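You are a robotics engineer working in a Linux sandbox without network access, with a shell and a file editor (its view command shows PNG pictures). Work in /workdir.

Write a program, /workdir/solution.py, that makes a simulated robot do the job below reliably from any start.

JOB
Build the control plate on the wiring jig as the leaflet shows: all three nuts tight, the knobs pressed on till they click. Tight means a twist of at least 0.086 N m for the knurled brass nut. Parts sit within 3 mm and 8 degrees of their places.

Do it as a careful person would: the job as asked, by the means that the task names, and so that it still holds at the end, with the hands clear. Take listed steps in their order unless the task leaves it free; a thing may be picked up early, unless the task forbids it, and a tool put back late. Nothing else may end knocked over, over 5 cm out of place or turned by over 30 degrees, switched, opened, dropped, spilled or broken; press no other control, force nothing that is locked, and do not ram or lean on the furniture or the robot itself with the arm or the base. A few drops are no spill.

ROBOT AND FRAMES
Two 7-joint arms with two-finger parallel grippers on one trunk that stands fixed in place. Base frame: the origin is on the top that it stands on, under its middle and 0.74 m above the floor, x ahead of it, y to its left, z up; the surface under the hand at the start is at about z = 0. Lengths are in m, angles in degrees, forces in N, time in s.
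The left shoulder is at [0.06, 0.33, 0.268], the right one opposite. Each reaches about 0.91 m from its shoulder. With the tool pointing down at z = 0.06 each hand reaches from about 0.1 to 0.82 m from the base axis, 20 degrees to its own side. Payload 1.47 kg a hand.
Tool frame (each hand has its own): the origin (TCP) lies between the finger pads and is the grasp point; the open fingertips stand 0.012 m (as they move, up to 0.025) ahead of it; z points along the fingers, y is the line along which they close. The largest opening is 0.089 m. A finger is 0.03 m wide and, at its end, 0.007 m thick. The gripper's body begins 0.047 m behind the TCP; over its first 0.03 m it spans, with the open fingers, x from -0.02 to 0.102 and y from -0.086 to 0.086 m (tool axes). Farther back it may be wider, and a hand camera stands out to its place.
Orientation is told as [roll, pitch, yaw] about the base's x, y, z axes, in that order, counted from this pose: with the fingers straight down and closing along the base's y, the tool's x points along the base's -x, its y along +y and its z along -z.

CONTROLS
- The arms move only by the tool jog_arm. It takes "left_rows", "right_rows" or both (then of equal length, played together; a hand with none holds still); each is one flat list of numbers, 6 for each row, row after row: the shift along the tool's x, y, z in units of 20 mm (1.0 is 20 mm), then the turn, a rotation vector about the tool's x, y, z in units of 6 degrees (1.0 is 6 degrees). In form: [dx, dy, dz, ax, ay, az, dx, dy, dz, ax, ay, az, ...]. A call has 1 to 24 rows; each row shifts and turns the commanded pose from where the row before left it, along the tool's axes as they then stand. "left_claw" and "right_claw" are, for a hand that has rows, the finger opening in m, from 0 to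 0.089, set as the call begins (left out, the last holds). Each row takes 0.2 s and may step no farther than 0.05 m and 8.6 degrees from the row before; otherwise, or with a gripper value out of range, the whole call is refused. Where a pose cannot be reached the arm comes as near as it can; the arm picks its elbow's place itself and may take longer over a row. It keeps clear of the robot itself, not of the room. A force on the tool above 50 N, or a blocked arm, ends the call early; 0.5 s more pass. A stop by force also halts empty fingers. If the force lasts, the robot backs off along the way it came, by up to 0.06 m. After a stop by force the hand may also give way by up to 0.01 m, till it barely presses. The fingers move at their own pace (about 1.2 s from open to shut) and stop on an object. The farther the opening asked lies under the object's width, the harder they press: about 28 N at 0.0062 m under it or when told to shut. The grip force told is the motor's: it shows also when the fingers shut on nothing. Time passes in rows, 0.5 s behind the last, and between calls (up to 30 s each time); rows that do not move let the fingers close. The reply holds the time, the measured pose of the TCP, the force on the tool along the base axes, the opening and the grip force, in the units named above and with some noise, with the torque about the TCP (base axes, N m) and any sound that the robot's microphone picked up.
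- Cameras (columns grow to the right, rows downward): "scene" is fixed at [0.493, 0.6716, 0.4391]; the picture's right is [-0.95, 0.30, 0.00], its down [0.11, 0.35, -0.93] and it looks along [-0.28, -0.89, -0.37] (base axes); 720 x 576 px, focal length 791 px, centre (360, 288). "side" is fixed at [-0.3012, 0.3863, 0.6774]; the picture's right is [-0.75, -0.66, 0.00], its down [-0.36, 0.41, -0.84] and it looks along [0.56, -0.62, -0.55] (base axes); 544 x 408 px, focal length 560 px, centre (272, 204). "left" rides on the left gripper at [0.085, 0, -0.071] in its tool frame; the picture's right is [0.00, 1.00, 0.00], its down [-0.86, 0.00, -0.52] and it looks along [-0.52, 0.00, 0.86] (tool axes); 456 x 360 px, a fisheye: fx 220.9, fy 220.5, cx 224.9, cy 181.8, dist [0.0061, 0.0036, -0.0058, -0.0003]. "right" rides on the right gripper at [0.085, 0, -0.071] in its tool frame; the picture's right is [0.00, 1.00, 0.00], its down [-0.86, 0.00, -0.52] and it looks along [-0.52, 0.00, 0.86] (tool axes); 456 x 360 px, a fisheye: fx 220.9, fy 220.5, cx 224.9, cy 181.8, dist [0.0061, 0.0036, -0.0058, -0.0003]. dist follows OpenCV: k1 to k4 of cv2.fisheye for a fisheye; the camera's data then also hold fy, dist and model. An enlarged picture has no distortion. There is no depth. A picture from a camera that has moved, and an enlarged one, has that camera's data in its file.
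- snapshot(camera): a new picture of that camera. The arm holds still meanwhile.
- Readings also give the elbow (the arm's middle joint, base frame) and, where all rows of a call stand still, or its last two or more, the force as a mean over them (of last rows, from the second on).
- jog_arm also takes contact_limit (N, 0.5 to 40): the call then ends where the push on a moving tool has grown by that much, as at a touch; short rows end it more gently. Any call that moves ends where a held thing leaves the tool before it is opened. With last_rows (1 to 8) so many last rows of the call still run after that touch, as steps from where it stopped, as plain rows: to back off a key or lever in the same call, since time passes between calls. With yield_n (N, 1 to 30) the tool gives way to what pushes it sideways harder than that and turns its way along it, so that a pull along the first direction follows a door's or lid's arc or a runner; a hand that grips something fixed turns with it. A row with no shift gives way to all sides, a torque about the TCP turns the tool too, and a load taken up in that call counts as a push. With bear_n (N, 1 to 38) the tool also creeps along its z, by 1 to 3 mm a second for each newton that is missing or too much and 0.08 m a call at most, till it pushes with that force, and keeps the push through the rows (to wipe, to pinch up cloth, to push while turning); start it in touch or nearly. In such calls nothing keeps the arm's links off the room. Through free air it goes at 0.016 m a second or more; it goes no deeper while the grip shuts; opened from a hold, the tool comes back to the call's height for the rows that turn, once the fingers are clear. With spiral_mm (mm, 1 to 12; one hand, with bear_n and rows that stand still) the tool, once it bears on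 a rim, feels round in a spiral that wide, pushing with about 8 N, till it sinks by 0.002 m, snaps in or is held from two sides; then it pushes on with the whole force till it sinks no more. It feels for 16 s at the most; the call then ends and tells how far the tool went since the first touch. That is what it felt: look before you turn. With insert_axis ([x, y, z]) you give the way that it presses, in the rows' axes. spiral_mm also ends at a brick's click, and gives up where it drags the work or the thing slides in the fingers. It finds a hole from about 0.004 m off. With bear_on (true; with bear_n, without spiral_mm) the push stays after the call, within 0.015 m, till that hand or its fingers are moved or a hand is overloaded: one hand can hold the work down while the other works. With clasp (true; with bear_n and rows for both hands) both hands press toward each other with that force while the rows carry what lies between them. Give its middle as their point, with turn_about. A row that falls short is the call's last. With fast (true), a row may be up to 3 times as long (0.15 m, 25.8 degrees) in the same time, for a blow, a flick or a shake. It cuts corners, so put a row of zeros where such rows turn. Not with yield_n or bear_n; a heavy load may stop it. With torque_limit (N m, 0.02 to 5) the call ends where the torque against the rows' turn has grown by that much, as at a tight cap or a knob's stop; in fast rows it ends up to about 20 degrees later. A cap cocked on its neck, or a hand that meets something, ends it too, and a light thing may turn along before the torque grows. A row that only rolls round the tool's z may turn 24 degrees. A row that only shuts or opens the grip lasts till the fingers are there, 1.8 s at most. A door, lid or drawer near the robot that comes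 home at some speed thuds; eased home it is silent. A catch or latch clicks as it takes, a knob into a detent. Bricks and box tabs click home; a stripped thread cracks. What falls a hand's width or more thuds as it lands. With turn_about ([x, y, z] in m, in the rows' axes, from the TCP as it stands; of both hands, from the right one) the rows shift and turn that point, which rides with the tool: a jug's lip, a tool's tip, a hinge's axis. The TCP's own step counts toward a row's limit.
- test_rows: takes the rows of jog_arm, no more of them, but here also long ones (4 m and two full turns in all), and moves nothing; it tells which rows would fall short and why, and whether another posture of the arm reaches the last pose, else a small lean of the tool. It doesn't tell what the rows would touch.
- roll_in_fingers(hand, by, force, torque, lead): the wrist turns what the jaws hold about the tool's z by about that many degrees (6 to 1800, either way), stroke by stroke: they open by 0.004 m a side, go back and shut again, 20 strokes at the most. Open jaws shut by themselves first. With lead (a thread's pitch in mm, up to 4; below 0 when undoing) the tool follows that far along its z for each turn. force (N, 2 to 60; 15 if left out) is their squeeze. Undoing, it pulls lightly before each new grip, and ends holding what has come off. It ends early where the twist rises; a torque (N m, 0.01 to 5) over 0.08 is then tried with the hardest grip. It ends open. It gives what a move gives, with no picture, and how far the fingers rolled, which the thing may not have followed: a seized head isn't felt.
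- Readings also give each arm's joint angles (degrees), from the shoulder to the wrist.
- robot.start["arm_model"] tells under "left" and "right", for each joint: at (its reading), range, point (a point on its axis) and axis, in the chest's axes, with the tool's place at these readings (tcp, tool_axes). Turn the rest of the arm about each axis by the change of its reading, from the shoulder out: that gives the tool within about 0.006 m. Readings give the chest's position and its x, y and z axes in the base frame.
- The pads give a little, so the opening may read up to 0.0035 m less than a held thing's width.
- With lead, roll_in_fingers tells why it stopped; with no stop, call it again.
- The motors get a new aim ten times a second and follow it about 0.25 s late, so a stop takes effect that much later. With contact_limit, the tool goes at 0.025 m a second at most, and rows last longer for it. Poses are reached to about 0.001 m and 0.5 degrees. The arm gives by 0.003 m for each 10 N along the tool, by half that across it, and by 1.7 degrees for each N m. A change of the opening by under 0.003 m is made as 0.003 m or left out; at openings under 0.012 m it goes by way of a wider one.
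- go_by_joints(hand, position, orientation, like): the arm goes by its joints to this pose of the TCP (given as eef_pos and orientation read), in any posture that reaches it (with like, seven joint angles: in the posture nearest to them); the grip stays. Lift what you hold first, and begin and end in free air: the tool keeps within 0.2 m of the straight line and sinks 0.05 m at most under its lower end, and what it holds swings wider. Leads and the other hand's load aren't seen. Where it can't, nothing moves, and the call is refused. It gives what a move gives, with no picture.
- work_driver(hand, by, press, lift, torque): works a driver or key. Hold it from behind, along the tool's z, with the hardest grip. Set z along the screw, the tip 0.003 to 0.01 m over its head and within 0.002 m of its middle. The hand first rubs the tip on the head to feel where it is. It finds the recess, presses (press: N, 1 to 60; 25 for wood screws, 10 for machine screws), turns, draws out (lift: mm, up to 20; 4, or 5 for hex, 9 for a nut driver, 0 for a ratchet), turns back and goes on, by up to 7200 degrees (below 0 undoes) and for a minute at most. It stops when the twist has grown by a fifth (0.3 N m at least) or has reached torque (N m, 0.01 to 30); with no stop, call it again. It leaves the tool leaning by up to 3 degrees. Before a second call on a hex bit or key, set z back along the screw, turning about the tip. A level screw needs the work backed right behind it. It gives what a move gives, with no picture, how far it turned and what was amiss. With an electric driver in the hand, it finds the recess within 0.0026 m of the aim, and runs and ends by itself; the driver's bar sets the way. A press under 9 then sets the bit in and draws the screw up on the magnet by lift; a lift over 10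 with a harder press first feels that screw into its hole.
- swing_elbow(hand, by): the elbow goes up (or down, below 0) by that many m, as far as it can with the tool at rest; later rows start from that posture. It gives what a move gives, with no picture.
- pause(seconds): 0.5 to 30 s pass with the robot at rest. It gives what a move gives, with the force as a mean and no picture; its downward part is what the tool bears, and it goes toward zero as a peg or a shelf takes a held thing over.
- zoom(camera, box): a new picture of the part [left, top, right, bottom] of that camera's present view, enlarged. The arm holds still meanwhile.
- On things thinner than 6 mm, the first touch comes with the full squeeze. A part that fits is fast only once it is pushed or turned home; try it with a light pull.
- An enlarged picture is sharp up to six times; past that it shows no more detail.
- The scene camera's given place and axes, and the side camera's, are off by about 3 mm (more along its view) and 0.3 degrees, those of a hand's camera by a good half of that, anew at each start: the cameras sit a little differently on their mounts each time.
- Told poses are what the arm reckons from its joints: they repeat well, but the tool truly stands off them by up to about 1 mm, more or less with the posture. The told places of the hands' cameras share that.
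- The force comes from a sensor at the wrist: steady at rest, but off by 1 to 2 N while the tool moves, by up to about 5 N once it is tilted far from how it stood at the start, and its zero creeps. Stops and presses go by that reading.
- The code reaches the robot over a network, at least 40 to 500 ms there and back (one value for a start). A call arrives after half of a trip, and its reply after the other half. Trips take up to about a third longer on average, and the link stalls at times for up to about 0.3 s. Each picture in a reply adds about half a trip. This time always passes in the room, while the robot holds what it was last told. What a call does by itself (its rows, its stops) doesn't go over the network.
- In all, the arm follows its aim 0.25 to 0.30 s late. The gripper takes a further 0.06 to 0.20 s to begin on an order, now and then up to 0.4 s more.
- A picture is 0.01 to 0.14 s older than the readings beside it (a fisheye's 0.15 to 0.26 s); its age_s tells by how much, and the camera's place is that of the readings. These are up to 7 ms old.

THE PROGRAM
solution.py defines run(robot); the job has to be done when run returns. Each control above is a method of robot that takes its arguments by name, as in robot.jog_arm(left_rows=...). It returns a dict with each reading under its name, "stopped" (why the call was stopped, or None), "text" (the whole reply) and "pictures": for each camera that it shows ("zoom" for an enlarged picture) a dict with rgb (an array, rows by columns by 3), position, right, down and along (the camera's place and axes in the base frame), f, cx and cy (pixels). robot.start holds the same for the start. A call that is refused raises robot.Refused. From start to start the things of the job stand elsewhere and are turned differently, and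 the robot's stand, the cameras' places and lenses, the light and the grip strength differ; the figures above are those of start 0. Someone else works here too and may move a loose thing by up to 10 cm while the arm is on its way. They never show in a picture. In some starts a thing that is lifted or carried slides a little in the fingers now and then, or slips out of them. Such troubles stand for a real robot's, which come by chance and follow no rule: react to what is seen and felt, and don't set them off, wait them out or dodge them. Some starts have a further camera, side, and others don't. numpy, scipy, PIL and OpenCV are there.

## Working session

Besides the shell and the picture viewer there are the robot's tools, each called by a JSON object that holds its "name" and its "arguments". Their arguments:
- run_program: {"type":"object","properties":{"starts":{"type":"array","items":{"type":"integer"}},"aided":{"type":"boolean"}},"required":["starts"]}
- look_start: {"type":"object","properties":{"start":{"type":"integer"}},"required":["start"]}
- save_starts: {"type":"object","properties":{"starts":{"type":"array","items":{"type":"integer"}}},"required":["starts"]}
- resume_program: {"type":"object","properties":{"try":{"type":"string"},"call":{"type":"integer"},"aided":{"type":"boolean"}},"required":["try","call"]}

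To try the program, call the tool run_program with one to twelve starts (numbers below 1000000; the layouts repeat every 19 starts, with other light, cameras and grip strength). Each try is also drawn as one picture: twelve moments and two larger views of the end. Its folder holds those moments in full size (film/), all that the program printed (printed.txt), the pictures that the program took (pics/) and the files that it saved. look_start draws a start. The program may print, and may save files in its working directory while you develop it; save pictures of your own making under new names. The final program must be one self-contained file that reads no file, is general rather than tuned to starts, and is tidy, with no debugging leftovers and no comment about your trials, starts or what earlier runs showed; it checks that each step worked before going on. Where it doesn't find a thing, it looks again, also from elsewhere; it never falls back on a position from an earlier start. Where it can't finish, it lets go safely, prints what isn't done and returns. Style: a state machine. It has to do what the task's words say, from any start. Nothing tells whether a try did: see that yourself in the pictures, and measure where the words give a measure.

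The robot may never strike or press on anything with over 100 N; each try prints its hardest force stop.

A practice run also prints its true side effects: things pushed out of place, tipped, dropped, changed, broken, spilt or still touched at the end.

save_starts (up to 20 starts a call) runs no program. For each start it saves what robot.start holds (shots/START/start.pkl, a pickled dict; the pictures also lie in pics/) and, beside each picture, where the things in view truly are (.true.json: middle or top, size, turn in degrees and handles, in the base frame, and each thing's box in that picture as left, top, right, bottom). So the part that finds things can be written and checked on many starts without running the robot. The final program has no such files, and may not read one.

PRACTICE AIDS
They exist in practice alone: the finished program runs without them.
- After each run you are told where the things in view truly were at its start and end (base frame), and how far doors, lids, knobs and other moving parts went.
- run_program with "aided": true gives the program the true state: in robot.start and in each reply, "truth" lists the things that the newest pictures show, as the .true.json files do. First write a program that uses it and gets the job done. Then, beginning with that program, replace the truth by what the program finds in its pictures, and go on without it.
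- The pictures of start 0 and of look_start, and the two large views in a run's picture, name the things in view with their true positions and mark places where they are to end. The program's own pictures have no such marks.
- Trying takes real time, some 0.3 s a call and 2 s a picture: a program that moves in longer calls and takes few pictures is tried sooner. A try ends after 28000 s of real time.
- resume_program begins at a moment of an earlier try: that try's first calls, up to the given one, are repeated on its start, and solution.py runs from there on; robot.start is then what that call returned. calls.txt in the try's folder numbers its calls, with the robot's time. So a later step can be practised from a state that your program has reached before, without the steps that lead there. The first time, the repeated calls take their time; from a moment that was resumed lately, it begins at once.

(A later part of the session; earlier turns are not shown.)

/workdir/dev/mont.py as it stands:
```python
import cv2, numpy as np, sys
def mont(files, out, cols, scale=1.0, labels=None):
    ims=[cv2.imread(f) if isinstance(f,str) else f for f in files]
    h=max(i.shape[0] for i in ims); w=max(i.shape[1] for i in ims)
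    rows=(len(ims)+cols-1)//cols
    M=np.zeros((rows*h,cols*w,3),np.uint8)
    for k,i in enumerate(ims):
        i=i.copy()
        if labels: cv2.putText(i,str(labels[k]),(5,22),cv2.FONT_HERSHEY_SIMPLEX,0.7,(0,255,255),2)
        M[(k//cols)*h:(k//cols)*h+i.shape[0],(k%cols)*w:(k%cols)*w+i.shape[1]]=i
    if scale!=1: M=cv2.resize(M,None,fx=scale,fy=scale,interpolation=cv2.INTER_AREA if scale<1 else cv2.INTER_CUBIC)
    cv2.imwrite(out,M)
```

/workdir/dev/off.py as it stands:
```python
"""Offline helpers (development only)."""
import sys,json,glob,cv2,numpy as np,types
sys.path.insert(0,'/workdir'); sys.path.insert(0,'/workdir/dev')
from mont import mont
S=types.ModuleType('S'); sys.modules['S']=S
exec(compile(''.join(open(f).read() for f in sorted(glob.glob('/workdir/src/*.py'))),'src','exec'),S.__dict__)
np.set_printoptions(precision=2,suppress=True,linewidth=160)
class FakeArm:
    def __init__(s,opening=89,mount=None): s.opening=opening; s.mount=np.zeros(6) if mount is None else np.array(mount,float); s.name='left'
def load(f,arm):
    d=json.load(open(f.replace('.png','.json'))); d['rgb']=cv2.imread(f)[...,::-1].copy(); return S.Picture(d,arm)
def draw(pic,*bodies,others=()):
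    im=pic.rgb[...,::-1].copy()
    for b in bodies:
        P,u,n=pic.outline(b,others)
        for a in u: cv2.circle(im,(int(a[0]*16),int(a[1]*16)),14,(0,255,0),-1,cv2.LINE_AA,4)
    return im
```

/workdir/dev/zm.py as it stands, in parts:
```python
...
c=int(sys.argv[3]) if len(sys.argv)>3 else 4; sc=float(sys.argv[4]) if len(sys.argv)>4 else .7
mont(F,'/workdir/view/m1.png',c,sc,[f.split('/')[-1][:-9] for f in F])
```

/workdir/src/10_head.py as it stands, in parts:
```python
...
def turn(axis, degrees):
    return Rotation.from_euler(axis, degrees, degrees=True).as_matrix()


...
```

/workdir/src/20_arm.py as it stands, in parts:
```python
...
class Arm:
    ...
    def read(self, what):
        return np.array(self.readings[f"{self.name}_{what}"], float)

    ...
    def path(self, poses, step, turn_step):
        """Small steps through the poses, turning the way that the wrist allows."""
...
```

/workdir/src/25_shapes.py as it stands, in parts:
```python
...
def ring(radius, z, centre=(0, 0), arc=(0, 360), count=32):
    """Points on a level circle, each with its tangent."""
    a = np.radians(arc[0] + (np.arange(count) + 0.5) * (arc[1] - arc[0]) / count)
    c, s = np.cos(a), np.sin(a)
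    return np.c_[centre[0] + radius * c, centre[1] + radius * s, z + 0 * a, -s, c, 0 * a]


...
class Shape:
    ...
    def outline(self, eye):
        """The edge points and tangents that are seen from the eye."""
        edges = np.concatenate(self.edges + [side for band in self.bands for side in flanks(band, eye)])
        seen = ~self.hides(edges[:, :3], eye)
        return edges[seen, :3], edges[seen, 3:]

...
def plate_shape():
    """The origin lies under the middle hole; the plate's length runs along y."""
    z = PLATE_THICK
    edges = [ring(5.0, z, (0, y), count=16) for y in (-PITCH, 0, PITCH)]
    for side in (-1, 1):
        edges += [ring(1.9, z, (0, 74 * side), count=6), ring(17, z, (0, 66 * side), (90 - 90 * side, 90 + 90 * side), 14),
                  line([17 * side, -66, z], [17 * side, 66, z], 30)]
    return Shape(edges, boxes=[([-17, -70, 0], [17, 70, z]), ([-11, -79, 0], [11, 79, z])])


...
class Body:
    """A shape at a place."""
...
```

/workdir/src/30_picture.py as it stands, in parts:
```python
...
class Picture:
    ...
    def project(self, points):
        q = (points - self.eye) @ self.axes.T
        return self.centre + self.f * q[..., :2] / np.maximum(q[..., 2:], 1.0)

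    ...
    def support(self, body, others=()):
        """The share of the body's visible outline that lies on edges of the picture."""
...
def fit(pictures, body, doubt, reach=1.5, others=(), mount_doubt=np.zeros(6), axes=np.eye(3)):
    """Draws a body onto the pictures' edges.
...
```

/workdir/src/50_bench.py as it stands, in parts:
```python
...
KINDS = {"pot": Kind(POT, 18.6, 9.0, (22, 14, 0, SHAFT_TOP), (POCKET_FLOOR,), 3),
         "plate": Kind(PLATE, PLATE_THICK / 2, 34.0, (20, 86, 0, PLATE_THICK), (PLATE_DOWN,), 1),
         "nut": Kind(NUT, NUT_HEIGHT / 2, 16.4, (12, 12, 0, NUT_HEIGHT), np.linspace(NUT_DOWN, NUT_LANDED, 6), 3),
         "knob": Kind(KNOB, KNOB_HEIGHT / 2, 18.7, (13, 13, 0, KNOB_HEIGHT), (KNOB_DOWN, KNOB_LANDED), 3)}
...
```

{"name": "run_program", "arguments": {"starts": [0,5]}}

```text
start 0: the program ran to its end; ended at 1132 s after 842 calls; force stops 0; side effects: none; picture: runs/020_start0/film.png
truly, at the start (base frame, m): control pot middle [0.162, -0.144, 0.017], turned 150.0 degrees; control pot middle [0.438, 0.035, 0.017], turned 178.0 degrees; control pot middle [0.362, 0.151, 0.017], turned 81.0 degrees; control plate middle [0.387, -0.115, 0.015], turned -85.0 degrees; knurled brass nut middle [0.18, -0.25, 0.024], turned 91.0 degrees; black dome knob middle [0.416, -0.124, 0.009], turned -134.0 degrees; knurled brass nut middle [0.229, -0.249, 0.024], turned 91.0 degrees; black dome knob middle [0.46, -0.348, 0.009], turned -23.0 degrees; knurled brass nut middle [0.279, -0.249, 0.024], turned 91.0 degrees; black dome knob middle [0.18, -0.089, 0.009], turned 29.0 degrees; control plate leaflet middle [0.603, -0.174, 0.133], turned -88.0 degrees; plate rest middle [0.387, -0.115, 0.007], turned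 -85.0 degrees; knob board middle [0.23, -0.277, 0.013], turned -89.0 degrees; pole piece middle [0.394, 0.296, 0.021], turned -90.0 degrees; pole piece middle [0.362, 0.296, 0.021], turned -90.0 degrees; pole piece middle [0.33, 0.296, 0.021], turned -90.0 degrees
truly, at the end (base frame, m): control pot middle [0.297, -0.025, 0.03], turned -90.0 degrees; control pot middle [0.453, 0.188, 0.017], turned -143.0 degrees; control pot middle [0.3, -0.115, 0.03], turned -90.0 degrees; control plate middle [0.455, 0.184, 0.015], turned -142.0 degrees; knurled brass nut middle [0.18, -0.25, 0.024], turned 91.0 degrees; black dome knob middle [0.416, -0.124, 0.009], turned -134.0 degrees; knurled brass nut middle [0.305, -0.07, 0.016], turned -51.0 degrees; black dome knob middle [0.46, -0.348, 0.009], turned -23.0 degrees; knurled brass nut middle [0.456, 0.184, 0.024], turned -116.0 degrees; black dome knob middle [0.18, -0.089, 0.009], turned 29.0 degrees; plate rest middle [0.387, -0.115, 0.007], turned -85.0 degrees; knob board middle [0.23, -0.277, 0.013], turned -89.0 degrees; control plate leaflet middle [0.603, -0.174, 0.133], turned -88.0 degrees; pole piece middle [0.298, 0.296, 0.021], turned -90.0 degrees; pole piece middle [0.33, 0.296, 0.021], turned -90.0 degrees; pole piece middle [0.266, 0.296, 0.021], turned -90.0 degrees
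Trouble in fit_nut: the nut stays 1.5 mm too high
Trouble in approach: the left arm was stopped: fell short
Trouble in tighten: the nut is not on its thread
Trouble in tighten: the nut is not on its thread
Trouble in fit_nut: the pot's stem is not in sight
Trouble in fit_nut: the pot's stem is not in sight
Trouble in fit_nut: the pot's stem is not in sight
Trouble in fit_nut: the pot's stem is not in sight
Trouble in fit_nut: the pot's stem is not in sight
Trouble in fit_nut: the pot's stem is not in sight
Trouble in fit_nut: the pot's stem is not in sight
Trouble in fit_nut: the pot's stem is not in sight
Trouble in fit_nut: the pot's stem is not in sight
Trouble in fit_nut: the pot's stem is not in sight
Trouble in fit_nut: the pot's stem is not in sight
Trouble in fit_nut: the pot's stem is not in sight
Trouble in fit_nut: the pot's stem is not in sight
Trouble in fit_nut: the pot's stem is not in sight
Trouble in fit_nut: the pot's stem is not in sight
Trouble in fit_nut: the pot's stem is not in sight
Trouble in fit_nut: the pot's stem is not in sight
Trouble in fit_nut: the pot's stem is not in sight
Trouble in fit_nut: the pot's stem is not in sight
Trouble in fit_nut: the pot's stem is not in sight
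Trouble in fit_nut: the pot's stem is not in sight
Trouble in fit_nut: the pot's stem is not in sight
Trouble in fit_nut: the pot's stem is not in sight
Trouble in fit_nut: the pot's stem is not in sight
Trouble in fit_nut: the pot's stem is not in sight
Trouble in fit_nut: the pot's stem is not in sight
Not done: 3 nuts not tight; 3 knobs not clicked

start 5: the program ran to its end; ended at 2240 s after 1253 calls; force stops 0; side effects: none; picture: runs/020_start5/film.png
truly, at the start (base frame, m): control pot middle [0.154, -0.137, 0.017], turned 107.0 degrees; control pot middle [0.106, -0.025, 0.017], turned -54.0 degrees; control pot middle [0.224, -0.08, 0.017], turned 34.0 degrees; control plate middle [0.389, -0.02, 0.015], turned -92.0 degrees; knurled brass nut middle [0.318, -0.285, 0.024], turned 93.0 degrees; black dome knob middle [0.264, -0.354, 0.009], turned -102.0 degrees; knurled brass nut middle [0.368, -0.282, 0.024], turned 93.0 degrees; black dome knob middle [0.218, -0.009, 0.009], turned -177.0 degrees; knurled brass nut middle [0.418, -0.28, 0.024], turned 93.0 degrees; black dome knob middle [0.218, -0.325, 0.009], turned -79.0 degrees; knob board middle [0.369, -0.31, 0.013], turned -87.0 degrees; control plate leaflet middle [0.614, -0.169, 0.133], turned -86.0 degrees; plate rest middle [0.389, -0.02, 0.007], turned -92.0 degrees; pole piece middle [0.394, 0.296, 0.021], turned -90.0 degrees
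truly, at the end (base frame, m): control pot middle [0.154, -0.137, 0.017], turned 107.0 degrees; control pot middle [0.106, -0.025, 0.017], turned -54.0 degrees; control pot middle [0.298, -0.07, 0.03], turned -93.0 degrees; control plate middle [0.303, -0.071, 0.028], turned -94.0 degrees; knurled brass nut middle [0.303, -0.071, 0.032], turned -96.0 degrees; black dome knob middle [0.264, -0.354, 0.009], turned -102.0 degrees; knurled brass nut middle [0.38, 0.022, 0.007], turned 111.0 degrees; black dome knob middle [0.218, -0.009, 0.009], turned -177.0 degrees; knurled brass nut middle [0.418, -0.28, 0.024], turned 93.0 degrees; black dome knob middle [0.218, -0.325, 0.009], turned -79.0 degrees; plate rest middle [0.389, -0.019, 0.007], turned -93.0 degrees; control plate leaflet middle [0.614, -0.169, 0.133], turned -86.0 degrees; knob board middle [0.369, -0.31, 0.013], turned -87.0 degrees
Trouble in approach: the pot is no longer at [221. -75.  19.]
Trouble in approach: the left arm was stopped: fell short
Trouble in roll: the nut did not come tight
Trouble in approach: there is no way to take the nut at [379.  24.   3.]
Trouble in approach: there is no way to take the nut at [380.  23.   3.]
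Trouble in approach: there is no way to take the nut at [380.  24.   3.]
Trouble in approach: there is no way to take the nut at [380.  24.   3.]
Trouble in approach: there is no way to take the nut at [379.  25.   3.]
Trouble in approach: there is no way to take the nut at [380.  24.   3.]
Trouble in approach: there is no way to take the nut at [379.  24.   3.]
Trouble in survey: the left arm was stopped: fell short
Trouble in approach: there is no way to take the nut at [379.  25.   3.]
Trouble in approach: there is no way to take the nut at [379.  24.   3.]
Trouble in approach: there is no way to take the nut at [379.  25.   3.]
Trouble in approach: there is no way to take the nut at [380.  24.   3.]
Trouble in approach: there is no way to take the nut at [379.  25.   3.]
Trouble in approach: there is no way to take the nut at [380.  24.   3.]
Trouble in approach: there is no way to take the nut at [379.  24.   3.]
Trouble in approach: there is no way to take the nut at [380.  24.   3.]
Trouble in approach: there is no way to take the nut at [379.  24.   3.]
Trouble in survey: the left arm was stopped: fell short
Trouble in approach: there is no way to take the nut at [380.  24.   3.]
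Trouble in approach: there is no way to take the nut at [380.  24.   3.]
Trouble in approach: there is no way to take the nut at [379.  24.   3.]
Trouble in approach: there is no way to take the nut at [380.  24.   3.]
Trouble in approach: there is no way to take the nut at [379.  24.   3.]
Trouble in approach: there is no way to take the nut at [380.  24.   3.]
Trouble in approach: there is no way to take the nut at [380.  24.   3.]
Trouble in approach: there is no way to take the nut at [380.  24.   3.]
Trouble in approach: there is no way to take the nut at [379.  25.   3.]
Not done: 2 nuts not tight; 3 knobs not clicked
```

```bash
cd /workdir; ls runs/020_start0 | head -20; grep -v '^      \[v' runs/020_start0/log.txt | head -190 | cut -c1-200
```

```text
calls.txt
film
film.png
log.txt
pics
printed.txt
solution.py
v001_look.jpg
v002_held.jpg
v003_seat.jpg
v004_look.jpg
v005_held.jpg
v006_seat.jpg
v007_look.jpg
v008_held.jpg
v009_seat.jpg
v010_look.jpg
v011_held.jpg
v012_seat.jpg
v013_look.jpg
--- prepare t=0
--- survey t=7
--- calibrate t=27
jig [305.7 -69.6  21.8] 179.9 s0.94 [0.87, 0.87, 0.85, 0.89, 0.93, 0.83] [-0.4 -1.  -3.5] [-0.1 -0.2 -0.1]
--- take_stock t=48
  plate upright [ 388.1 -113.9   15.2] yaw 5 floor 14.1 s0.88
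  knob upright [ 460.5 -346.8    9. ] yaw 0 floor 0.0 s0.79
  knob upright [ 417.4 -123.4    9. ] yaw 0 floor 0.0 s0.81
  knob upright [180.7 -87.9   9. ] yaw 0 floor 0.0 s0.69
  knob lying [549.6 290.    9.4] yaw -163 floor 0.0 s0.49
  pot upright [ 160.5 -147.    18.6] yaw 61 floor 0.0 s0.69
  pot upright [358.1 153.3  18.6] yaw -8 floor 0.0 s0.72
  pot upright [439.3  31.5  18.6] yaw 88 floor 0.0 s0.69
  pot lying [ 575.3 -411.    12.1] yaw 150 floor 0.0 s0.41
  nut upright [ 280.8 -249.5   17. ] yaw 0 floor 14.0 s0.89
  nut upright [ 229.9 -250.2   17. ] yaw 0 floor 14.0 s0.87
  nut upright [ 179. -251.   17.] yaw 0 floor 14.0 s0.88
  boards [([232.0, -275.0], [149.0, 110.0]), ([334.0, 294.0], [39.0, 169.0])] leaflets [([513.0, -178.0], 2, 223), ([570.0, -331.0], 3, 70)]
--- choose t=48
--- approach t=48
grasp left pot [439.3  31.5  38.9] yaw 255 tilt 0 open 19.0 cost 0.6
look pot upright [439.1  30.2  18.6] moved [-0.2 -1.3 -0. ] yaw 88 floor 0.0 s0.80
grasp left pot [439.1  30.2  38.9] yaw 255 tilt 0 open 19.0 cost 0.2
--- take t=59
at grasp off [0.4 0.  0.3]
width 8.6
--- fit_pot t=74
held [-1.2 -0.  39.2] moved [-1. -0. -0.] lean 1.2 yaw -178.5 s0.76
jig here [ 0.3 -0.2  0. ]
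  lowered to 12.9 touch True off [-0.1  0.2]
seated? pot 0 off [ 0.5  0.5 -0. ] lean 0.4 yaw 0.1 s0.78
--- choose t=92
--- approach t=92
grasp left pot [ 160.5 -147.    38.9] yaw 210 tilt 0 open 19.0 cost 0.9
look pot upright [ 159.6 -147.9   18.6] moved [-0.8 -0.9 -0. ] yaw 60 floor 0.0 s0.81
grasp left pot [ 159.6 -147.9   38.9] yaw 210 tilt 0 open 19.0 cost 0.3
--- take t=101
at grasp off [-0.4 -1.   0.3]
width 9.0
--- fit_pot t=116
held [-2.7  0.2 41. ] moved [-3.5  0.2  2. ] lean 1.6 yaw 179.5 s0.82
jig here [ 0. -0.  0.]
  lowered to 11.1 touch False off [ 0.4 -0.4]
seated? pot -1 off [-0.8  0.4 -0. ] lean 0.2 yaw -0.1 s0.80
--- choose t=136
--- approach t=136
grasp left pot [358.1 153.3  38.9] yaw 165 tilt 0 open 19.0 cost 0.5
look pot upright [357.5 152.5  18.6] moved [-0.6 -0.7 -0. ] yaw -9 floor 0.0 s0.82
grasp left pot [357.5 152.5  38.9] yaw 165 tilt 0 open 19.0 cost 0.0
--- take t=144
at grasp off [ 0.2 -0.5  0.1]
width 9.0
--- fit_pot t=158
held [-0.7  0.  39. ] moved [-0.4  0.1 -0. ] lean 0.6 yaw 180.0 s0.79
jig here [ 0.2 -0.   0. ]
  lowered to 13.4 touch True off [0.1 0.1]
seated? pot 1 off [1.7 0.1 0. ] lean 0.3 yaw -0.1 s0.82
--- choose t=172
--- approach t=172
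grasp left plate [386.4 -94.   37.5] yaw 95 tilt 0 open 44.0 cost 1.0
look plate upright [ 387.6 -114.8   15.3] moved [-0.5 -0.8  0. ] yaw 5 floor 14.1 s0.84
grasp left plate [385.9 -94.9  37.5] yaw 95 tilt 0 open 44.0 cost 0.8
--- take t=177
at grasp off [ 0.4 -0.1  0.4]
width 33.5
--- fit_plate t=186
held [19.9 -0.6 23.7] moved [ 0.1 -0.6  0.1] lean 0.6 yaw -0.1 s0.62
  lowered to 38.5 touch False off [ 0.9 -0.2]
  lowered to 27.0 touch True off [-0.2 -0.4]
seated? plate 0 off [0.5 0.2 0. ] lean 0.8 yaw 1.0 s0.65
--- choose t=208
--- approach t=208
grasp left nut [ 280.8 -249.5   40.6] yaw 0 tilt 0 open 26.4 cost 5.5
look nut upright [ 281.2 -248.4   24. ] moved [0.4 1.2 7. ] yaw 0 floor 21.0 s0.85
grasp left nut [ 281.2 -248.4   47.6] yaw 0 tilt 0 open 26.4 cost 0.0
--- take t=211
at grasp off [-0.1  0.2  0.6]
width 16.8
--- fit_nut t=225
held [ 5.7  0.  23.8] moved [ 5.8  0.  -3.3] lean 1.5 yaw -153.6 s0.86
stem [-0.5  0.3  0. ] s0.82
  lowered to 48.7 touch True off [-0.2 -0. ]
  spiral to 37.3 off [3.4 1.6] None
TROUBLE in fit_nut: the nut stays 1.5 mm too high
--- recover t=258
--- set_down t=260
set down at [460.1 182.2  21.1] lean 2 touch True
--- choose t=268
--- approach t=268
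grasp left nut [ 229.9 -250.2   40.6] yaw 90 tilt 0 open 26.4 cost 5.4
TROUBLE in approach: the left arm was stopped: fell short
--- recover t=273
seated? nut 0 off [ 4.3 -1.9  2.1] lean 0.0 yaw 0.0 s0.28
seated? nut -1 off [ 0.9 -2.6  0. ] lean 0.0 yaw 0.0 s0.50
seated? nut 1 off [-1.8 -4.2  1. ] lean 0.0 yaw 0.0 s0.40
--- survey t=281
--- take_stock t=305
  knob upright [ 460.7 -346.9    9. ] yaw 0 floor 0.0 s0.77
  knob upright [181.2 -88.    9. ] yaw 0 floor 0.0 s0.67
  knob inverted [ 415.9 -123.9    9. ] yaw 0 floor 0.0 s0.64
  knob upright [544.1 290.7   9. ] yaw 0 floor 0.0 s0.32
  knob lying [410.  281.1   9.4] yaw -21 floor 0.0 s0.52
  knob lying [ -8.5 -20.8   9.4] yaw 86 floor 0.0 s0.70
  pot lying [ 577.9 -409.3   12.1] yaw 150 floor 0.0 s0.39
  nut upright [463.3 191.8   3. ] yaw 0 floor 0.0 s0.75
  nut upright [ 230.6 -248.    24. ] yaw 0 floor 21.0 s0.84
  nut upright [ 178.8 -249.7   17. ] yaw 0 floor 14.0 s0.89
  boards [([232.0, -275.0], [148.0, 109.0]), ([332.0, 294.0], [41.0, 169.0])] leaflets [([513.0, -177.0], 2, 223), ([570.0, -325.0], 1, 70)]
--- choose t=305
--- tighten t=305
seated? nut -1 off [ 3.4 -0.8  1. ] lean 0.0 yaw 0.0 s0.41
TROUBLE in tighten: the nut is not on its thread
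--- recover t=318
seated? nut 0 off [-2.9  3.8  1. ] lean 0.0 yaw 0.0 s0.35
seated? nut -1 off [ 3.5 -1.   1. ] lean 0.0 yaw 0.0 s0.40
seated? nut 1 off [0.7 4.  3.1] lean 0.0 yaw 0.0 s0.43
--- survey t=326
--- take_stock t=354
  knob upright [ 460.4 -346.8    9. ] yaw 0 floor 0.0 s0.77
  knob upright [ 416.4 -123.7    9. ] yaw 0 floor 0.0 s0.68
  knob upright [181.  -87.7   9. ] yaw 0 floor 0.0 s0.65
  knob lying [548.9 289.5   9.4] yaw -163 floor 0.0 s0.38
  pot lying [ 576.7 -412.    12.1] yaw 150 floor 0.0 s0.40
  nut upright [463.7 188.    3. ] yaw 0 floor 0.0 s0.74
  nut upright [ 229.3 -249.8   17. ] yaw 0 floor 14.0 s0.88
  nut upright [ 178.5 -250.6   17. ] yaw 0 floor 14.0 s0.89
  boards [([232.0, -275.0], [149.0, 111.0]), ([333.0, 294.0], [39.0, 168.0])] leaflets [([513.0, -178.0], 2, 223), ([570.0, -332.0], 3, 70)]
--- choose t=354
--- tighten t=354
seated? nut 1 off [0.5 3.8 4.2] lean 0.0 yaw 0.0 s0.42
TROUBLE in tighten: the nut is not on its thread
--- recover t=366
seated? nut 0 off [-3.4  3.6 -0. ] lean 0.0 yaw 0.0 s0.33
seated? nut -1 off [ 3.6 -0.8  2.1] lean 0.0 yaw 0.0 s0.38
seated? nut 1 off [-0.   3.7  2.1] lean 0.0 yaw 0.0 s0.42
--- survey t=374
--- take_stock t=401
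  knob upright [ 460.8 -346.7    9. ] yaw 0 floor 0.0 s0.76
  knob upright [180.8 -87.9   9. ] yaw 0 floor 0.0 s0.67
  knob upright [ 416.9 -123.3    9. ] yaw 0 floor 0.0 s0.66
  knob inverted [546.1 288.7   9. ] yaw 0 floor 0.0 s0.43
  knob lying [409.5 279.9   9.4] yaw -19 floor 0.0 s0.52
  pot lying [ 577.8 -408.5   12.1] yaw 149 floor 0.0 s0.42
  nut upright [463.5 191.1   3. ] yaw 0 floor 0.0 s0.75
  nut upright [ 230.2 -248.4   24. ] yaw 0 floor 21.0 s0.84
  nut upright [ 178.3 -250.1   17. ] yaw 0 floor 14.0 s0.86
  boards [([232.0, -276.0], [149.0, 109.0]), ([332.0, 294.0], [41.0, 169.0])] leaflets [([514.0, -176.0], 2, 224), ([571.0, -324.0], 2, 71)]
--- choose t=401
--- approach t=401
grasp left nut [ 230.2 -248.4   47.6] yaw 0 tilt 0 open 26.4 cost 0.0
look nut upright [ 230.8 -249.1   24. ] moved [ 0.6 -0.7  0. ] yaw 0 floor 21.0 s0.84
grasp left nut [ 230.8 -249.1   47.6] yaw 0 tilt 0 open 26.4 cost 0.0
--- take t=407
at grasp off [ 0.2 -0.4  0.3]
width 16.8
--- fit_nut t=419
held [ 0.1  0.2 28. ] moved [0.2 0.2 1.4] lean 3.5 yaw -153.3 s0.84
stem [-1.2  1.3 -0. ] s0.20
TROUBLE in fit_nut: the pot's stem is not in sight
--- recover t=427
--- set_down t=428
set down at [419.9  59.5  -1.5] lean 3 touch True
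--- choose t=439
--- approach t=439
grasp left nut [420.1  59.4  26.6] yaw 150 tilt 0 open 26.4 cost 0.0
look nut upright [421.7  59.3   3. ] moved [ 1.7 -0.1  0. ] yaw 0 floor 0.0 s0.93
grasp left nut [421.7  59.3  26.6] yaw 150 tilt 0 open 26.4 cost 0.0
--- take t=440
at grasp off [-0.1 -0.9 -0.2]
width 16.8
--- fit_nut t=450
held [ 0.4 -0.3 26. ] moved [ 0.8 -0.3 -0.4] lean 1.4 yaw 56.4 s0.94
stem [-3.6  0.1 -0. ] s0.28
TROUBLE in fit_nut: the pot's stem is not in sight
--- recover t=453
--- set_down t=455
set down at [419.7  60.2   0.3] lean 1 touch True
--- choose t=465
--- approach t=465
grasp left nut [419.7  60.2  26.6] yaw 150 tilt 0 open 26.4 cost 0.0
look nut upright [419.4  60.6   3. ] moved [-0.3  0.3  0. ] yaw 0 floor 0.0 s0.92
grasp left nut [419.4  60.6  26.6] yaw 150 tilt 0 open 26.4 cost 0.0
--- take t=466
at grasp off [-0.  -0.2 -0.3]
width 16.8
--- fit_nut t=477
held [ 0.3 -0.4 25.7] moved [ 0.5 -0.3 -0.5] lean 0.9 yaw 56.4 s0.95
stem [-4.6  0.3  0. ] s0.25
TROUBLE in fit_nut: the pot's stem is not in sight
--- recover t=480
```

```bash
cd /workdir; cat > dev/vv.py <<'EOF'
"""vv.py RUN ids... [-cN] [-sF] : montage of a run's overlays -> view/m1.png"""
import sys,glob,cv2,numpy as np
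run=glob.glob(f'/workdir/runs/{sys.argv[1]}*')[0]; cols=3; sc=1.0; ims=[]
for a in sys.argv[2:]:
    if a.startswith('-c'): cols=int(a[2:]); continue
    if a.startswith('-s'): sc=float(a[2:]); continue
    r=run
    if ':' in a: r,a=a.split(':'); r=glob.glob(f'/workdir/runs/{r}')[0]
    f=glob.glob(f'{r}/v{int(a):03d}_*.jpg')[0]; im=cv2.resize(cv2.imread(f),(456,456))
    im=np.clip(255*(im/255.)**0.75,0,255).astype(np.uint8)
    cv2.putText(im,r.split('/')[-1][4:]+' '+f.split('/')[-1][:-4],(4,18),0,.6,(0,255,255),2); ims.append(im)
while len(ims)%cols: ims.append(ims[0]*0)
im=np.vstack([np.hstack(ims[i:i+cols]) for i in range(0,len(ims),cols)])
cv2.imwrite('/workdir/view/m1.png',cv2.resize(im,None,fx=sc,fy=sc,interpolation=cv2.INTER_AREA))
EOF
python3 dev/vv.py 020_start0 2 5 9 11 12 13 14 15 17; grep -v '^      \[v' runs/020_start5/log.txt | head -130 | cut -c1-200
```

```text
--- prepare t=0
--- survey t=7
--- calibrate t=29
jig [304.7 -69.1  22. ] -180.0 s0.93 [0.85, 0.92, 0.84, 0.87, 0.87, 0.83] [ 2.1 -0.4  0.7] [0.1 0.1 0.1]
--- take_stock t=51
  plate upright [389.2 -18.3  15.2] yaw -2 floor 14.1 s0.87
  knob upright [ 218.3 -324.3    9. ] yaw 0 floor 0.0 s0.86
  knob upright [ 264.4 -353.3    9. ] yaw 0 floor 0.0 s0.86
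  knob upright [217.5  -7.8   9. ] yaw 0 floor 0.0 s0.67
  knob lying [  51.9 -474.8    9.4] yaw -29 floor 0.0 s0.52
  knob lying [538.2 295.5   9.4] yaw -162 floor 0.0 s0.53
  pot upright [110.6 -21.7  18.6] yaw -145 floor 0.0 s0.73
  pot upright [ 149.7 -138.3   18.6] yaw 17 floor 0.0 s0.73
  pot upright [221.4 -74.6  18.6] yaw -57 floor 0.0 s0.74
  nut upright [ 419.7 -282.2   17. ] yaw 0 floor 14.0 s0.84
  nut upright [ 368.8 -284.6   17. ] yaw 0 floor 14.0 s0.90
  nut upright [ 319.6 -286.    17. ] yaw 0 floor 14.0 s0.96
  boards [([332.0, 294.0], [40.0, 169.0]), ([371.0, -307.0], [149.0, 113.0])] leaflets [([524.0, -176.0], 4, 223), ([588.0, -323.0], 5, 65)]
--- choose t=51
--- approach t=51
grasp left pot [221.4 -74.6  38.9] yaw 120 tilt 0 open 19.0 cost 0.1
look pot lying [215.6 -59.5  12.1] moved [-5.8 15.1 -6.5] yaw -60 floor 0.0 s0.03
TROUBLE in approach: the pot is no longer at [221. -75.  19.]
--- recover t=58
seated? pot 0 off [ 1.  -1.2  0. ] lean 1.0 yaw 1.6 s0.41
seated? pot -1 off [ 1.2 -1.7  0. ] lean 1.0 yaw -2.1 s0.42
seated? pot 1 off [ 1.1 -1.   0. ] lean 1.3 yaw -1.8 s0.42
--- survey t=67
--- take_stock t=94
  plate upright [389.1 -18.7  15.2] yaw -2 floor 14.1 s0.86
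  knob upright [ 218.5 -324.2    9. ] yaw 0 floor 0.0 s0.85
  knob upright [217.5  -7.6   9. ] yaw 0 floor 0.0 s0.71
  knob upright [ 264.7 -353.2    9. ] yaw 0 floor 0.0 s0.84
  knob lying [543.7 289.8   9.4] yaw -164 floor 0.0 s0.50
  knob lying [  28.1 -471.6    9.4] yaw -38 floor 0.0 s0.66
  knob inverted [  41.3 -472.6    9. ] yaw 0 floor 0.0 s0.38
  knob lying [407.9 280.6   9.4] yaw 1 floor 0.0 s0.41
  pot upright [149.5 -28.5  18.6] yaw -69 floor 0.0 s0.77
  pot upright [ 149.7 -138.5   18.6] yaw 18 floor 0.0 s0.75
  pot upright [110.8 -21.6  18.6] yaw -144 floor 0.0 s0.75
  nut upright [ 419.6 -281.3   17. ] yaw 0 floor 14.0 s0.92
  nut upright [ 368.6 -283.7   17. ] yaw 0 floor 14.0 s0.91
  nut upright [ 319.5 -285.4   17. ] yaw 0 floor 14.0 s0.94
  boards [([331.0, 293.0], [42.0, 168.0]), ([371.0, -307.0], [148.0, 112.0])] leaflets [([525.0, -175.0], 4, 224), ([564.0, -14.0], -13, 47), ([588.0, -315.0], 5, 63)]
--- choose t=94
--- approach t=94
grasp left pot [149.5 -28.5  38.9] yaw 105 tilt 0 open 19.0 cost 0.3
look pot upright [148.3 -28.5  18.6] moved [-1.2  0.1 -0. ] yaw -68 floor 0.0 s0.86
grasp left pot [148.3 -28.5  38.9] yaw 105 tilt 0 open 19.0 cost 0.1
--- take t=103
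at grasp off [ 0.  -0.3  0.2]
width 8.7
--- fit_pot t=115
held [ 0.   0.2 39.1] moved [0.4 0.1 0. ] lean 1.2 yaw 179.5 s0.83
jig here [-0.1 -0.   0. ]
  lowered to 13.2 touch True off [ 0.1 -0.1]
seated? pot 0 off [-0.6 -0.2 -0. ] lean 0.2 yaw 1.1 s0.83
--- choose t=128
--- approach t=128
grasp left plate [389.1 -18.7  37.5] yaw 88 tilt 0 open 44.0 cost 0.2
look plate upright [388.7 -18.6  15.3] moved [-0.4  0.   0. ] yaw -2 floor 14.1 s0.82
grasp left plate [388.7 -18.6  37.5] yaw 88 tilt 0 open 44.0 cost 0.0
--- take t=133
at grasp off [0.3 0.2 0.2]
width 33.5
--- fit_plate t=143
held [ 0.1  0.9 23.9] moved [-0.2  0.9  0. ] lean 0.2 yaw 0.0 s0.73
  lowered to 39.4 touch False off [-0.7  0.1]
  lowered to 36.3 touch True off [ 0.7 -0.7]
  spiral to 27.0 off [-1. -0.] None
seated? plate 0 off [ 0. -1. -0.] lean 0.4 yaw 0.4 s0.66
--- choose t=187
--- approach t=187
grasp left nut [ 319.5 -285.4   40.6] yaw 15 tilt 0 open 26.4 cost 5.5
TROUBLE in approach: the left arm was stopped: fell short
--- recover t=191
seated? nut 0 off [-0.3 -4.4  4.2] lean 0.0 yaw 0.0 s0.25
seated? nut -1 off [-3.3  1.2  3.1] lean 0.0 yaw 0.0 s0.27
seated? nut 1 off [-4.6 -2.2  3.1] lean 0.0 yaw 0.0 s0.29
--- survey t=200
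--- take_stock t=225
  knob upright [ 218.9 -324.3    9. ] yaw 0 floor 0.0 s0.87
  knob upright [ 265.  -353.3    9. ] yaw 0 floor 0.0 s0.86
  knob upright [217.   -8.1   9. ] yaw 0 floor 0.0 s0.69
  knob lying [  49.6 -481.4    9.4] yaw -29 floor 0.0 s0.67
  knob upright [546.4 290.2   9. ] yaw 0 floor 0.0 s0.46
  pot upright [ 149.1 -136.9   18.6] yaw 15 floor 0.0 s0.71
  pot upright [110.5 -21.7  18.6] yaw -144 floor 0.0 s0.72
  nut upright [ 419.3 -282.2   17. ] yaw 0 floor 14.0 s0.85
  nut upright [ 368.4 -284.6   17. ] yaw 0 floor 14.0 s0.92
  nut upright [ 319.  -286.2   17. ] yaw 0 floor 14.0 s0.95
  boards [([331.0, 294.0], [40.0, 168.0]), ([371.0, -307.0], [149.0, 113.0])] leaflets [([524.0, -176.0], 4, 223), ([588.0, -323.0], 5, 66)]
--- choose t=225
--- approach t=225
grasp left nut [ 319.  -286.2   40.6] yaw 15 tilt 0 open 26.4 cost 5.5
look nut upright [ 318.3 -283.8   24. ] moved [-0.8  2.4  7. ] yaw 0 floor 21.0 s0.89
grasp left nut [ 318.3 -283.8   47.6] yaw 15 tilt 0 open 26.4 cost 0.0
--- take t=231
at grasp off [-0.1  0.4 -0.2]
width 16.4
--- fit_nut t=241
held [-0.5 -0.8 26.1] moved [-0.5 -0.9 -0.4] lean 1.1 yaw -168.5 s0.94
stem [-0.2 -0.9  0. ] s0.86
  lowered to 39.5 touch False off [-0.1 -0.2]
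  lowered to 34.6 touch True off [-0.   0.2]
--- roll t=263
rolled 1140.0 at [-0.6  0.8 58.9] yaw -34 None
rolled 940.0 at [-1.5  0.2 56.7] yaw -74 None
rolled 91.0 at [-2.  -0.9 56.7] yaw 3 the twist at the wrist rose to the torque asked for
rolled 2.0 at [-2.  -1.  56.6] yaw -7 the twist at the wrist rose to the torque asked for
seated? nut 0 off [-4.2 -0.7  3.1] lean 0.0 yaw 0.0 s0.87
--- choose t=423
--- approach t=423
grasp left nut [ 368.4 -284.6   40.6] yaw 15 tilt 0 open 26.4 cost 5.5
look nut upright [ 368.1 -281.4   24. ] moved [-0.3  3.2  7. ] yaw 0 floor 21.0 s0.87
grasp left nut [ 368.1 -281.4   47.6] yaw 15 tilt 0 open 26.4 cost 0.0
--- take t=427
at grasp off [-0.  -0.   0.3]
width 16.4
--- fit_nut t=438
held [-0.6 -0.9 26.6] moved [-0.6 -0.9 -0.4] lean 1.1 yaw -168.5 s0.91
stem [ 4.   1.2 -0. ] s0.38
  lowered to 39.4 touch False off [-0.3  0. ]
  lowered to 31.3 touch False off [ 0.1 -0.6]
--- roll t=452
rolled 1180.0 at [ 3.5  0.1 56.3] yaw -74 None
rolled 900.0 at [ 2.8  2.2 54.5] yaw -75 None
rolled 900.0 at [ 3.1  2.5 54.1] yaw -75 None
rolled 540.0 at [ 3.7  2.6 52.8] yaw 104 the grip shut on nothing
seated? nut -1 off [ 3.3 -1.2  4.2] lean 0.0 yaw 0.0 s0.27
```

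View /workdir/view/m1.png

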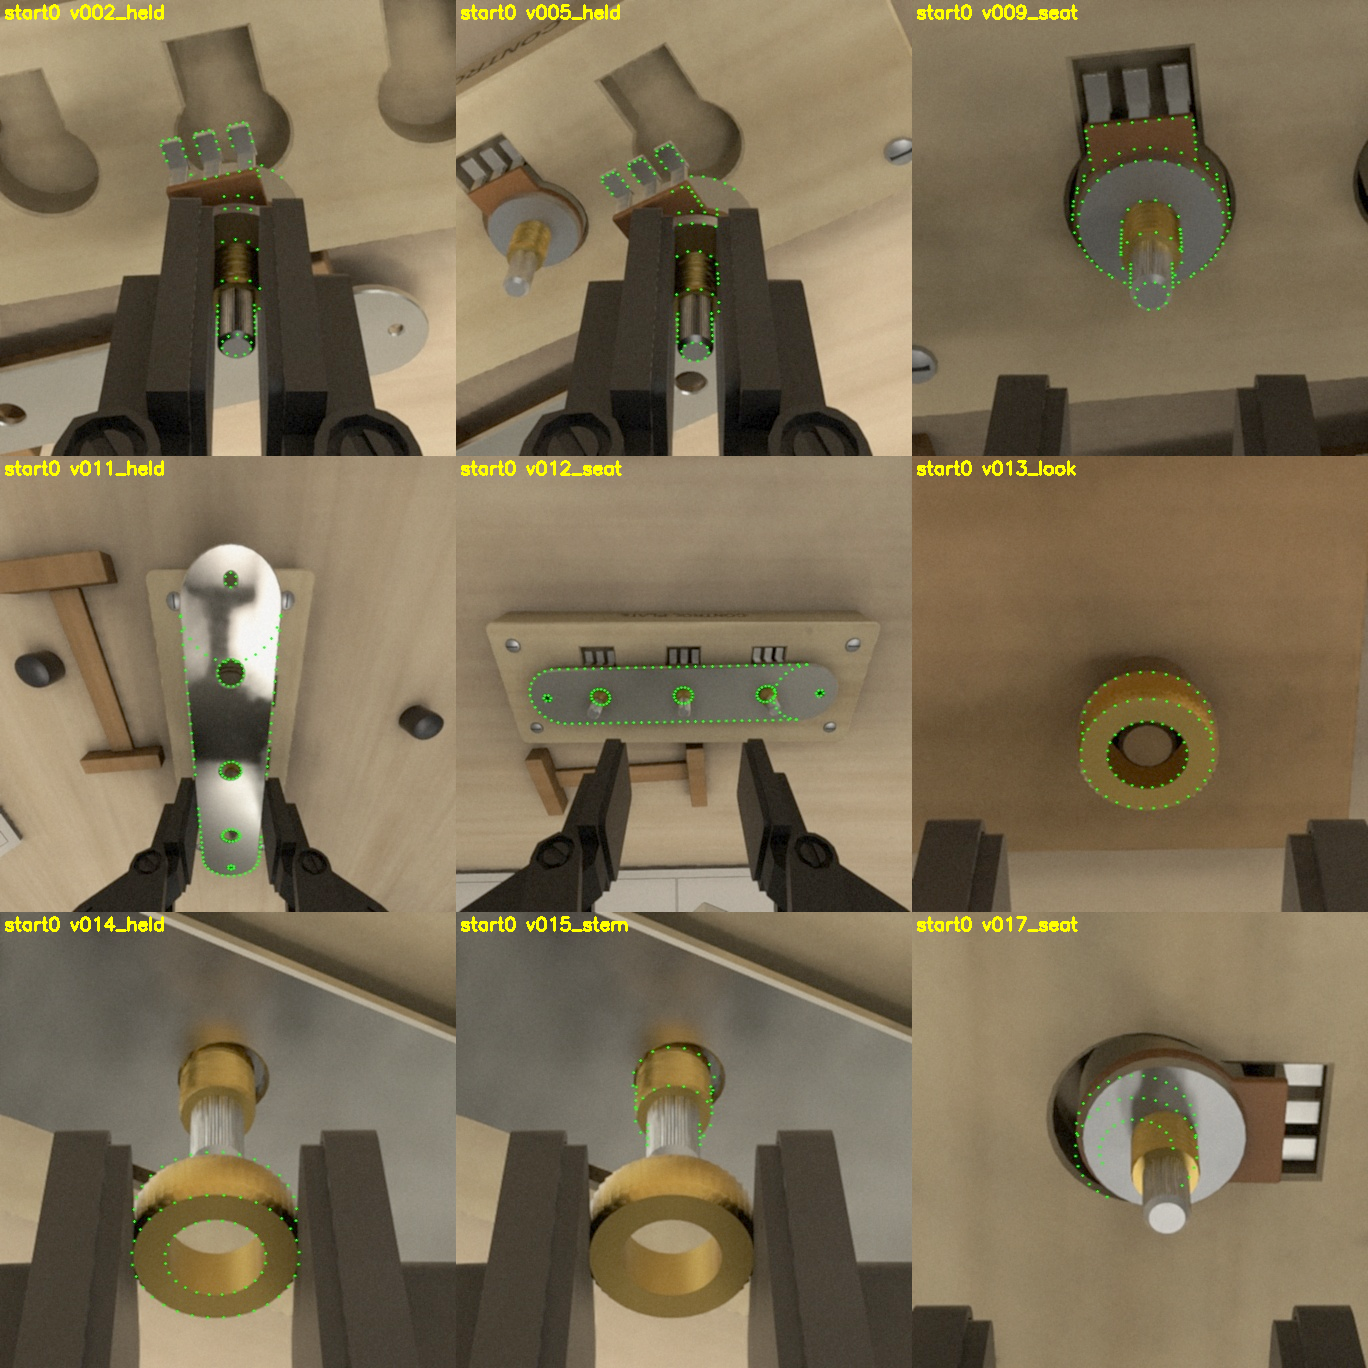

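```bash
cd /workdir; python3 - <<'EOF'
p='/workdir/src/25_shapes.py'; s=open(p).read()
s=s.replace("ring(17, z, (0, 66 * side), (90 - 90 * side, 90 + 90 * side), 14)","ring(17, z, (0, 66 * side), (0, 180 * side), 14)")
open(p,'w').write(s)
EOF
cat > /tmp/t5.py <<'EOF'
import sys,time; sys.path.insert(0,'/workdir/dev')
from off import *
for run,jp,L in (('020_start0',(305.7,-69.6,21.8),[(18,'pot',19,(439.1,30.2,0),88),(21,'pot',19,(159.6,-147.9,0),60),(24,'pot',19,(357.5,152.5,0),-9),(30,'nut',26,(281.2,-248.4,21),0)]),('020_start5',(304.7,-69.1,22),[])):
    F=sorted(glob.glob(f'/workdir/runs/{run}/pics/*_zoom.png')); print(len(F))
    arm=FakeArm(89); V=[load(f,arm) for f in F[12:18]]
    j=S.Body(S.JIG,np.array(jp),S.turn('z',180))
    for md in ([2,2,2,.2,.2,.2],[3,3,5,.3,.3,.3]):
        arm.mount=np.zeros(6)
        j2=S.fit(V,j,[3,3,.5,.1,.1,2],reach=5,mount_doubt=np.array(md)); print(j2.p,arm.mount[:3],np.degrees(arm.mount[3:]))
        print('  each',[(S.fit([v],j2,[2,2,3,0,0,1]).p-j2.p).round(1).tolist() for v in V])
    for i,k,o,p,y in L:
        arm.opening=o; v=load(F[i],arm); b=S.Body(S.KINDS[k].shape,np.array(p,float),S.turn('z',y))
        b1=S.fit([v],b,[2,2,0,0,0,3]); b2=S.fit([v],b1,[5,5,5,0,0,3]); print(k,b1.p,b2.p,round(v.support(b1),2),round(v.support(b2),2),v.tcp)
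EOF
python3 /tmp/t5.py; grep -n "zoom\|test_rows" runs/020_start0/calls.txt | sed -n '30,36p'; sed -n 1,3p runs/020_start0/calls.txt; ls runs/020_start0/pics | wc -l; ls runs/020_start0/pics | head -5
```

```text
131
[305.73 -69.56  21.66] [-0.41 -1.12 -3.37] [-0.09 -0.18 -0.12]
  each [[-0.1, -0.0, 0.7], [-0.2, 0.1, 0.1], [-0.0, 0.2, -0.2], [-0.0, 0.0, -0.1], [-0.0, -0.1, -0.0], [0.1, -0.3, 0.5]]
[305.73 -69.56  21.79] [-0.45 -1.04 -3.51] [-0.1  -0.19 -0.14]
  each [[-0.1, 0.0, 0.7], [-0.2, 0.1, 0.1], [-0.0, 0.1, -0.2], [-0.0, 0.0, -0.1], [-0.0, -0.0, 0.0], [0.0, -0.3, 0.5]]
pot [439.06  30.18   0.  ] [439.    29.96  -0.39] 0.8 0.81 [440.18  31.92  79.24]
pot [ 159.66 -147.9     0.  ] [ 159.52 -147.98   -0.26] 0.81 0.81 [ 161.89 -145.49   79.71]
pot [357.53 152.53   0.  ] [357.3  152.59  -0.4 ] 0.82 0.83 [360.02 153.18  80.04]
nut [ 281.13 -248.36   21.  ] [ 279.23 -248.34   23.91] 0.85 0.92 [ 281.23 -248.6    81.59]
382
[304.68 -69.09  22.05] [ 2.08 -0.39  0.7 ] [0.05 0.06 0.08]
  each [[-0.4, -0.0, 0.3], [-0.0, 0.0, 0.1], [0.0, -0.0, 0.1], [0.1, 0.0, 0.0], [-0.0, -0.1, -0.2], [-0.1, 0.0, 0.3]]
[304.68 -69.1   22.01] [ 2.09 -0.42  0.74] [0.06 0.07 0.09]
  each [[-0.4, -0.0, 0.3], [-0.0, 0.0, 0.1], [0.0, -0.1, 0.1], [0.1, 0.0, 0.0], [-0.0, -0.1, -0.2], [-0.1, 0.1, 0.3]]
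96:96 136.1 s zoom
97:97 136.5 s test_rows
100:100 143.8 s zoom
101:101 144.4 s test_rows
112:112 158.3 s test_rows
115:115 165.2 s zoom
121:121 172.2 s zoom
1 3.2 s jog_arm
2 4.7 s swing_elbow
3 7.0 s jog_arm
270
000_left.json
000_left.png
000_right.json
000_right.png
000_scene.json
```

```bash
cd /workdir; cat > /tmp/t6.py <<'EOF'
import sys,time; sys.path.insert(0,'/workdir/dev')
from off import *
run='020_start0'
F=sorted(glob.glob(f'/workdir/runs/{run}/pics/*_zoom.png'))
arm=FakeArm(26,np.r_[-0.41,-1.12,-3.37,np.radians([-0.09,-0.18,-0.12])])
v=load(F[30],arm); b=S.Body(S.NUT,np.array([281.2,-248.4,21]))
b1=S.fit([v],b,[2,2,0,0,0,3]); b2=S.fit([v],b1,[5,5,5,0,0,3])
def big(v,b,r=110):
    u=v.project(b.p+3*S.UP).astype(int); k=3
    im=cv2.resize(v.rgb[u[1]-r:u[1]+r,u[0]-r:u[0]+r,::-1],None,fx=k,fy=k,interpolation=cv2.INTER_CUBIC); im=np.clip(255*(im/255.)**.7,0,255).astype(np.uint8)
    for a in v.outline(b)[1]: cv2.circle(im,tuple(((a-u+r+.5)*k*16-8).astype(int).tolist()),20,(0,255,0),-1,cv2.LINE_AA,4)
    return im
arm.opening=16.8
w=load(F[31],arm); h=S.Body(S.NUT,w.tcp+w.tool_axes@[5.7,0,23.8]); h=S.fit([w],h,[.1,.1,.1,0,0,0]); h2=S.Body(S.NUT,w.tcp+w.tool_axes@[3,0,27]); h2=S.fit([w],h2,[1,1,0,0,0,0])
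print(w.support(h),w.support(h2),(h2.p-w.tcp)@w.tool_axes)
cv2.imwrite('view/m1.png',np.vstack([np.hstack([big(v,b1),big(v,b2)]),np.hstack([big(w,h),big(w,h2)])]))
EOF
python3 /tmp/t6.py
```

```text
0.3081620379803317 0.31698526902104296 [ 3.15  0.27 27.  ]
```

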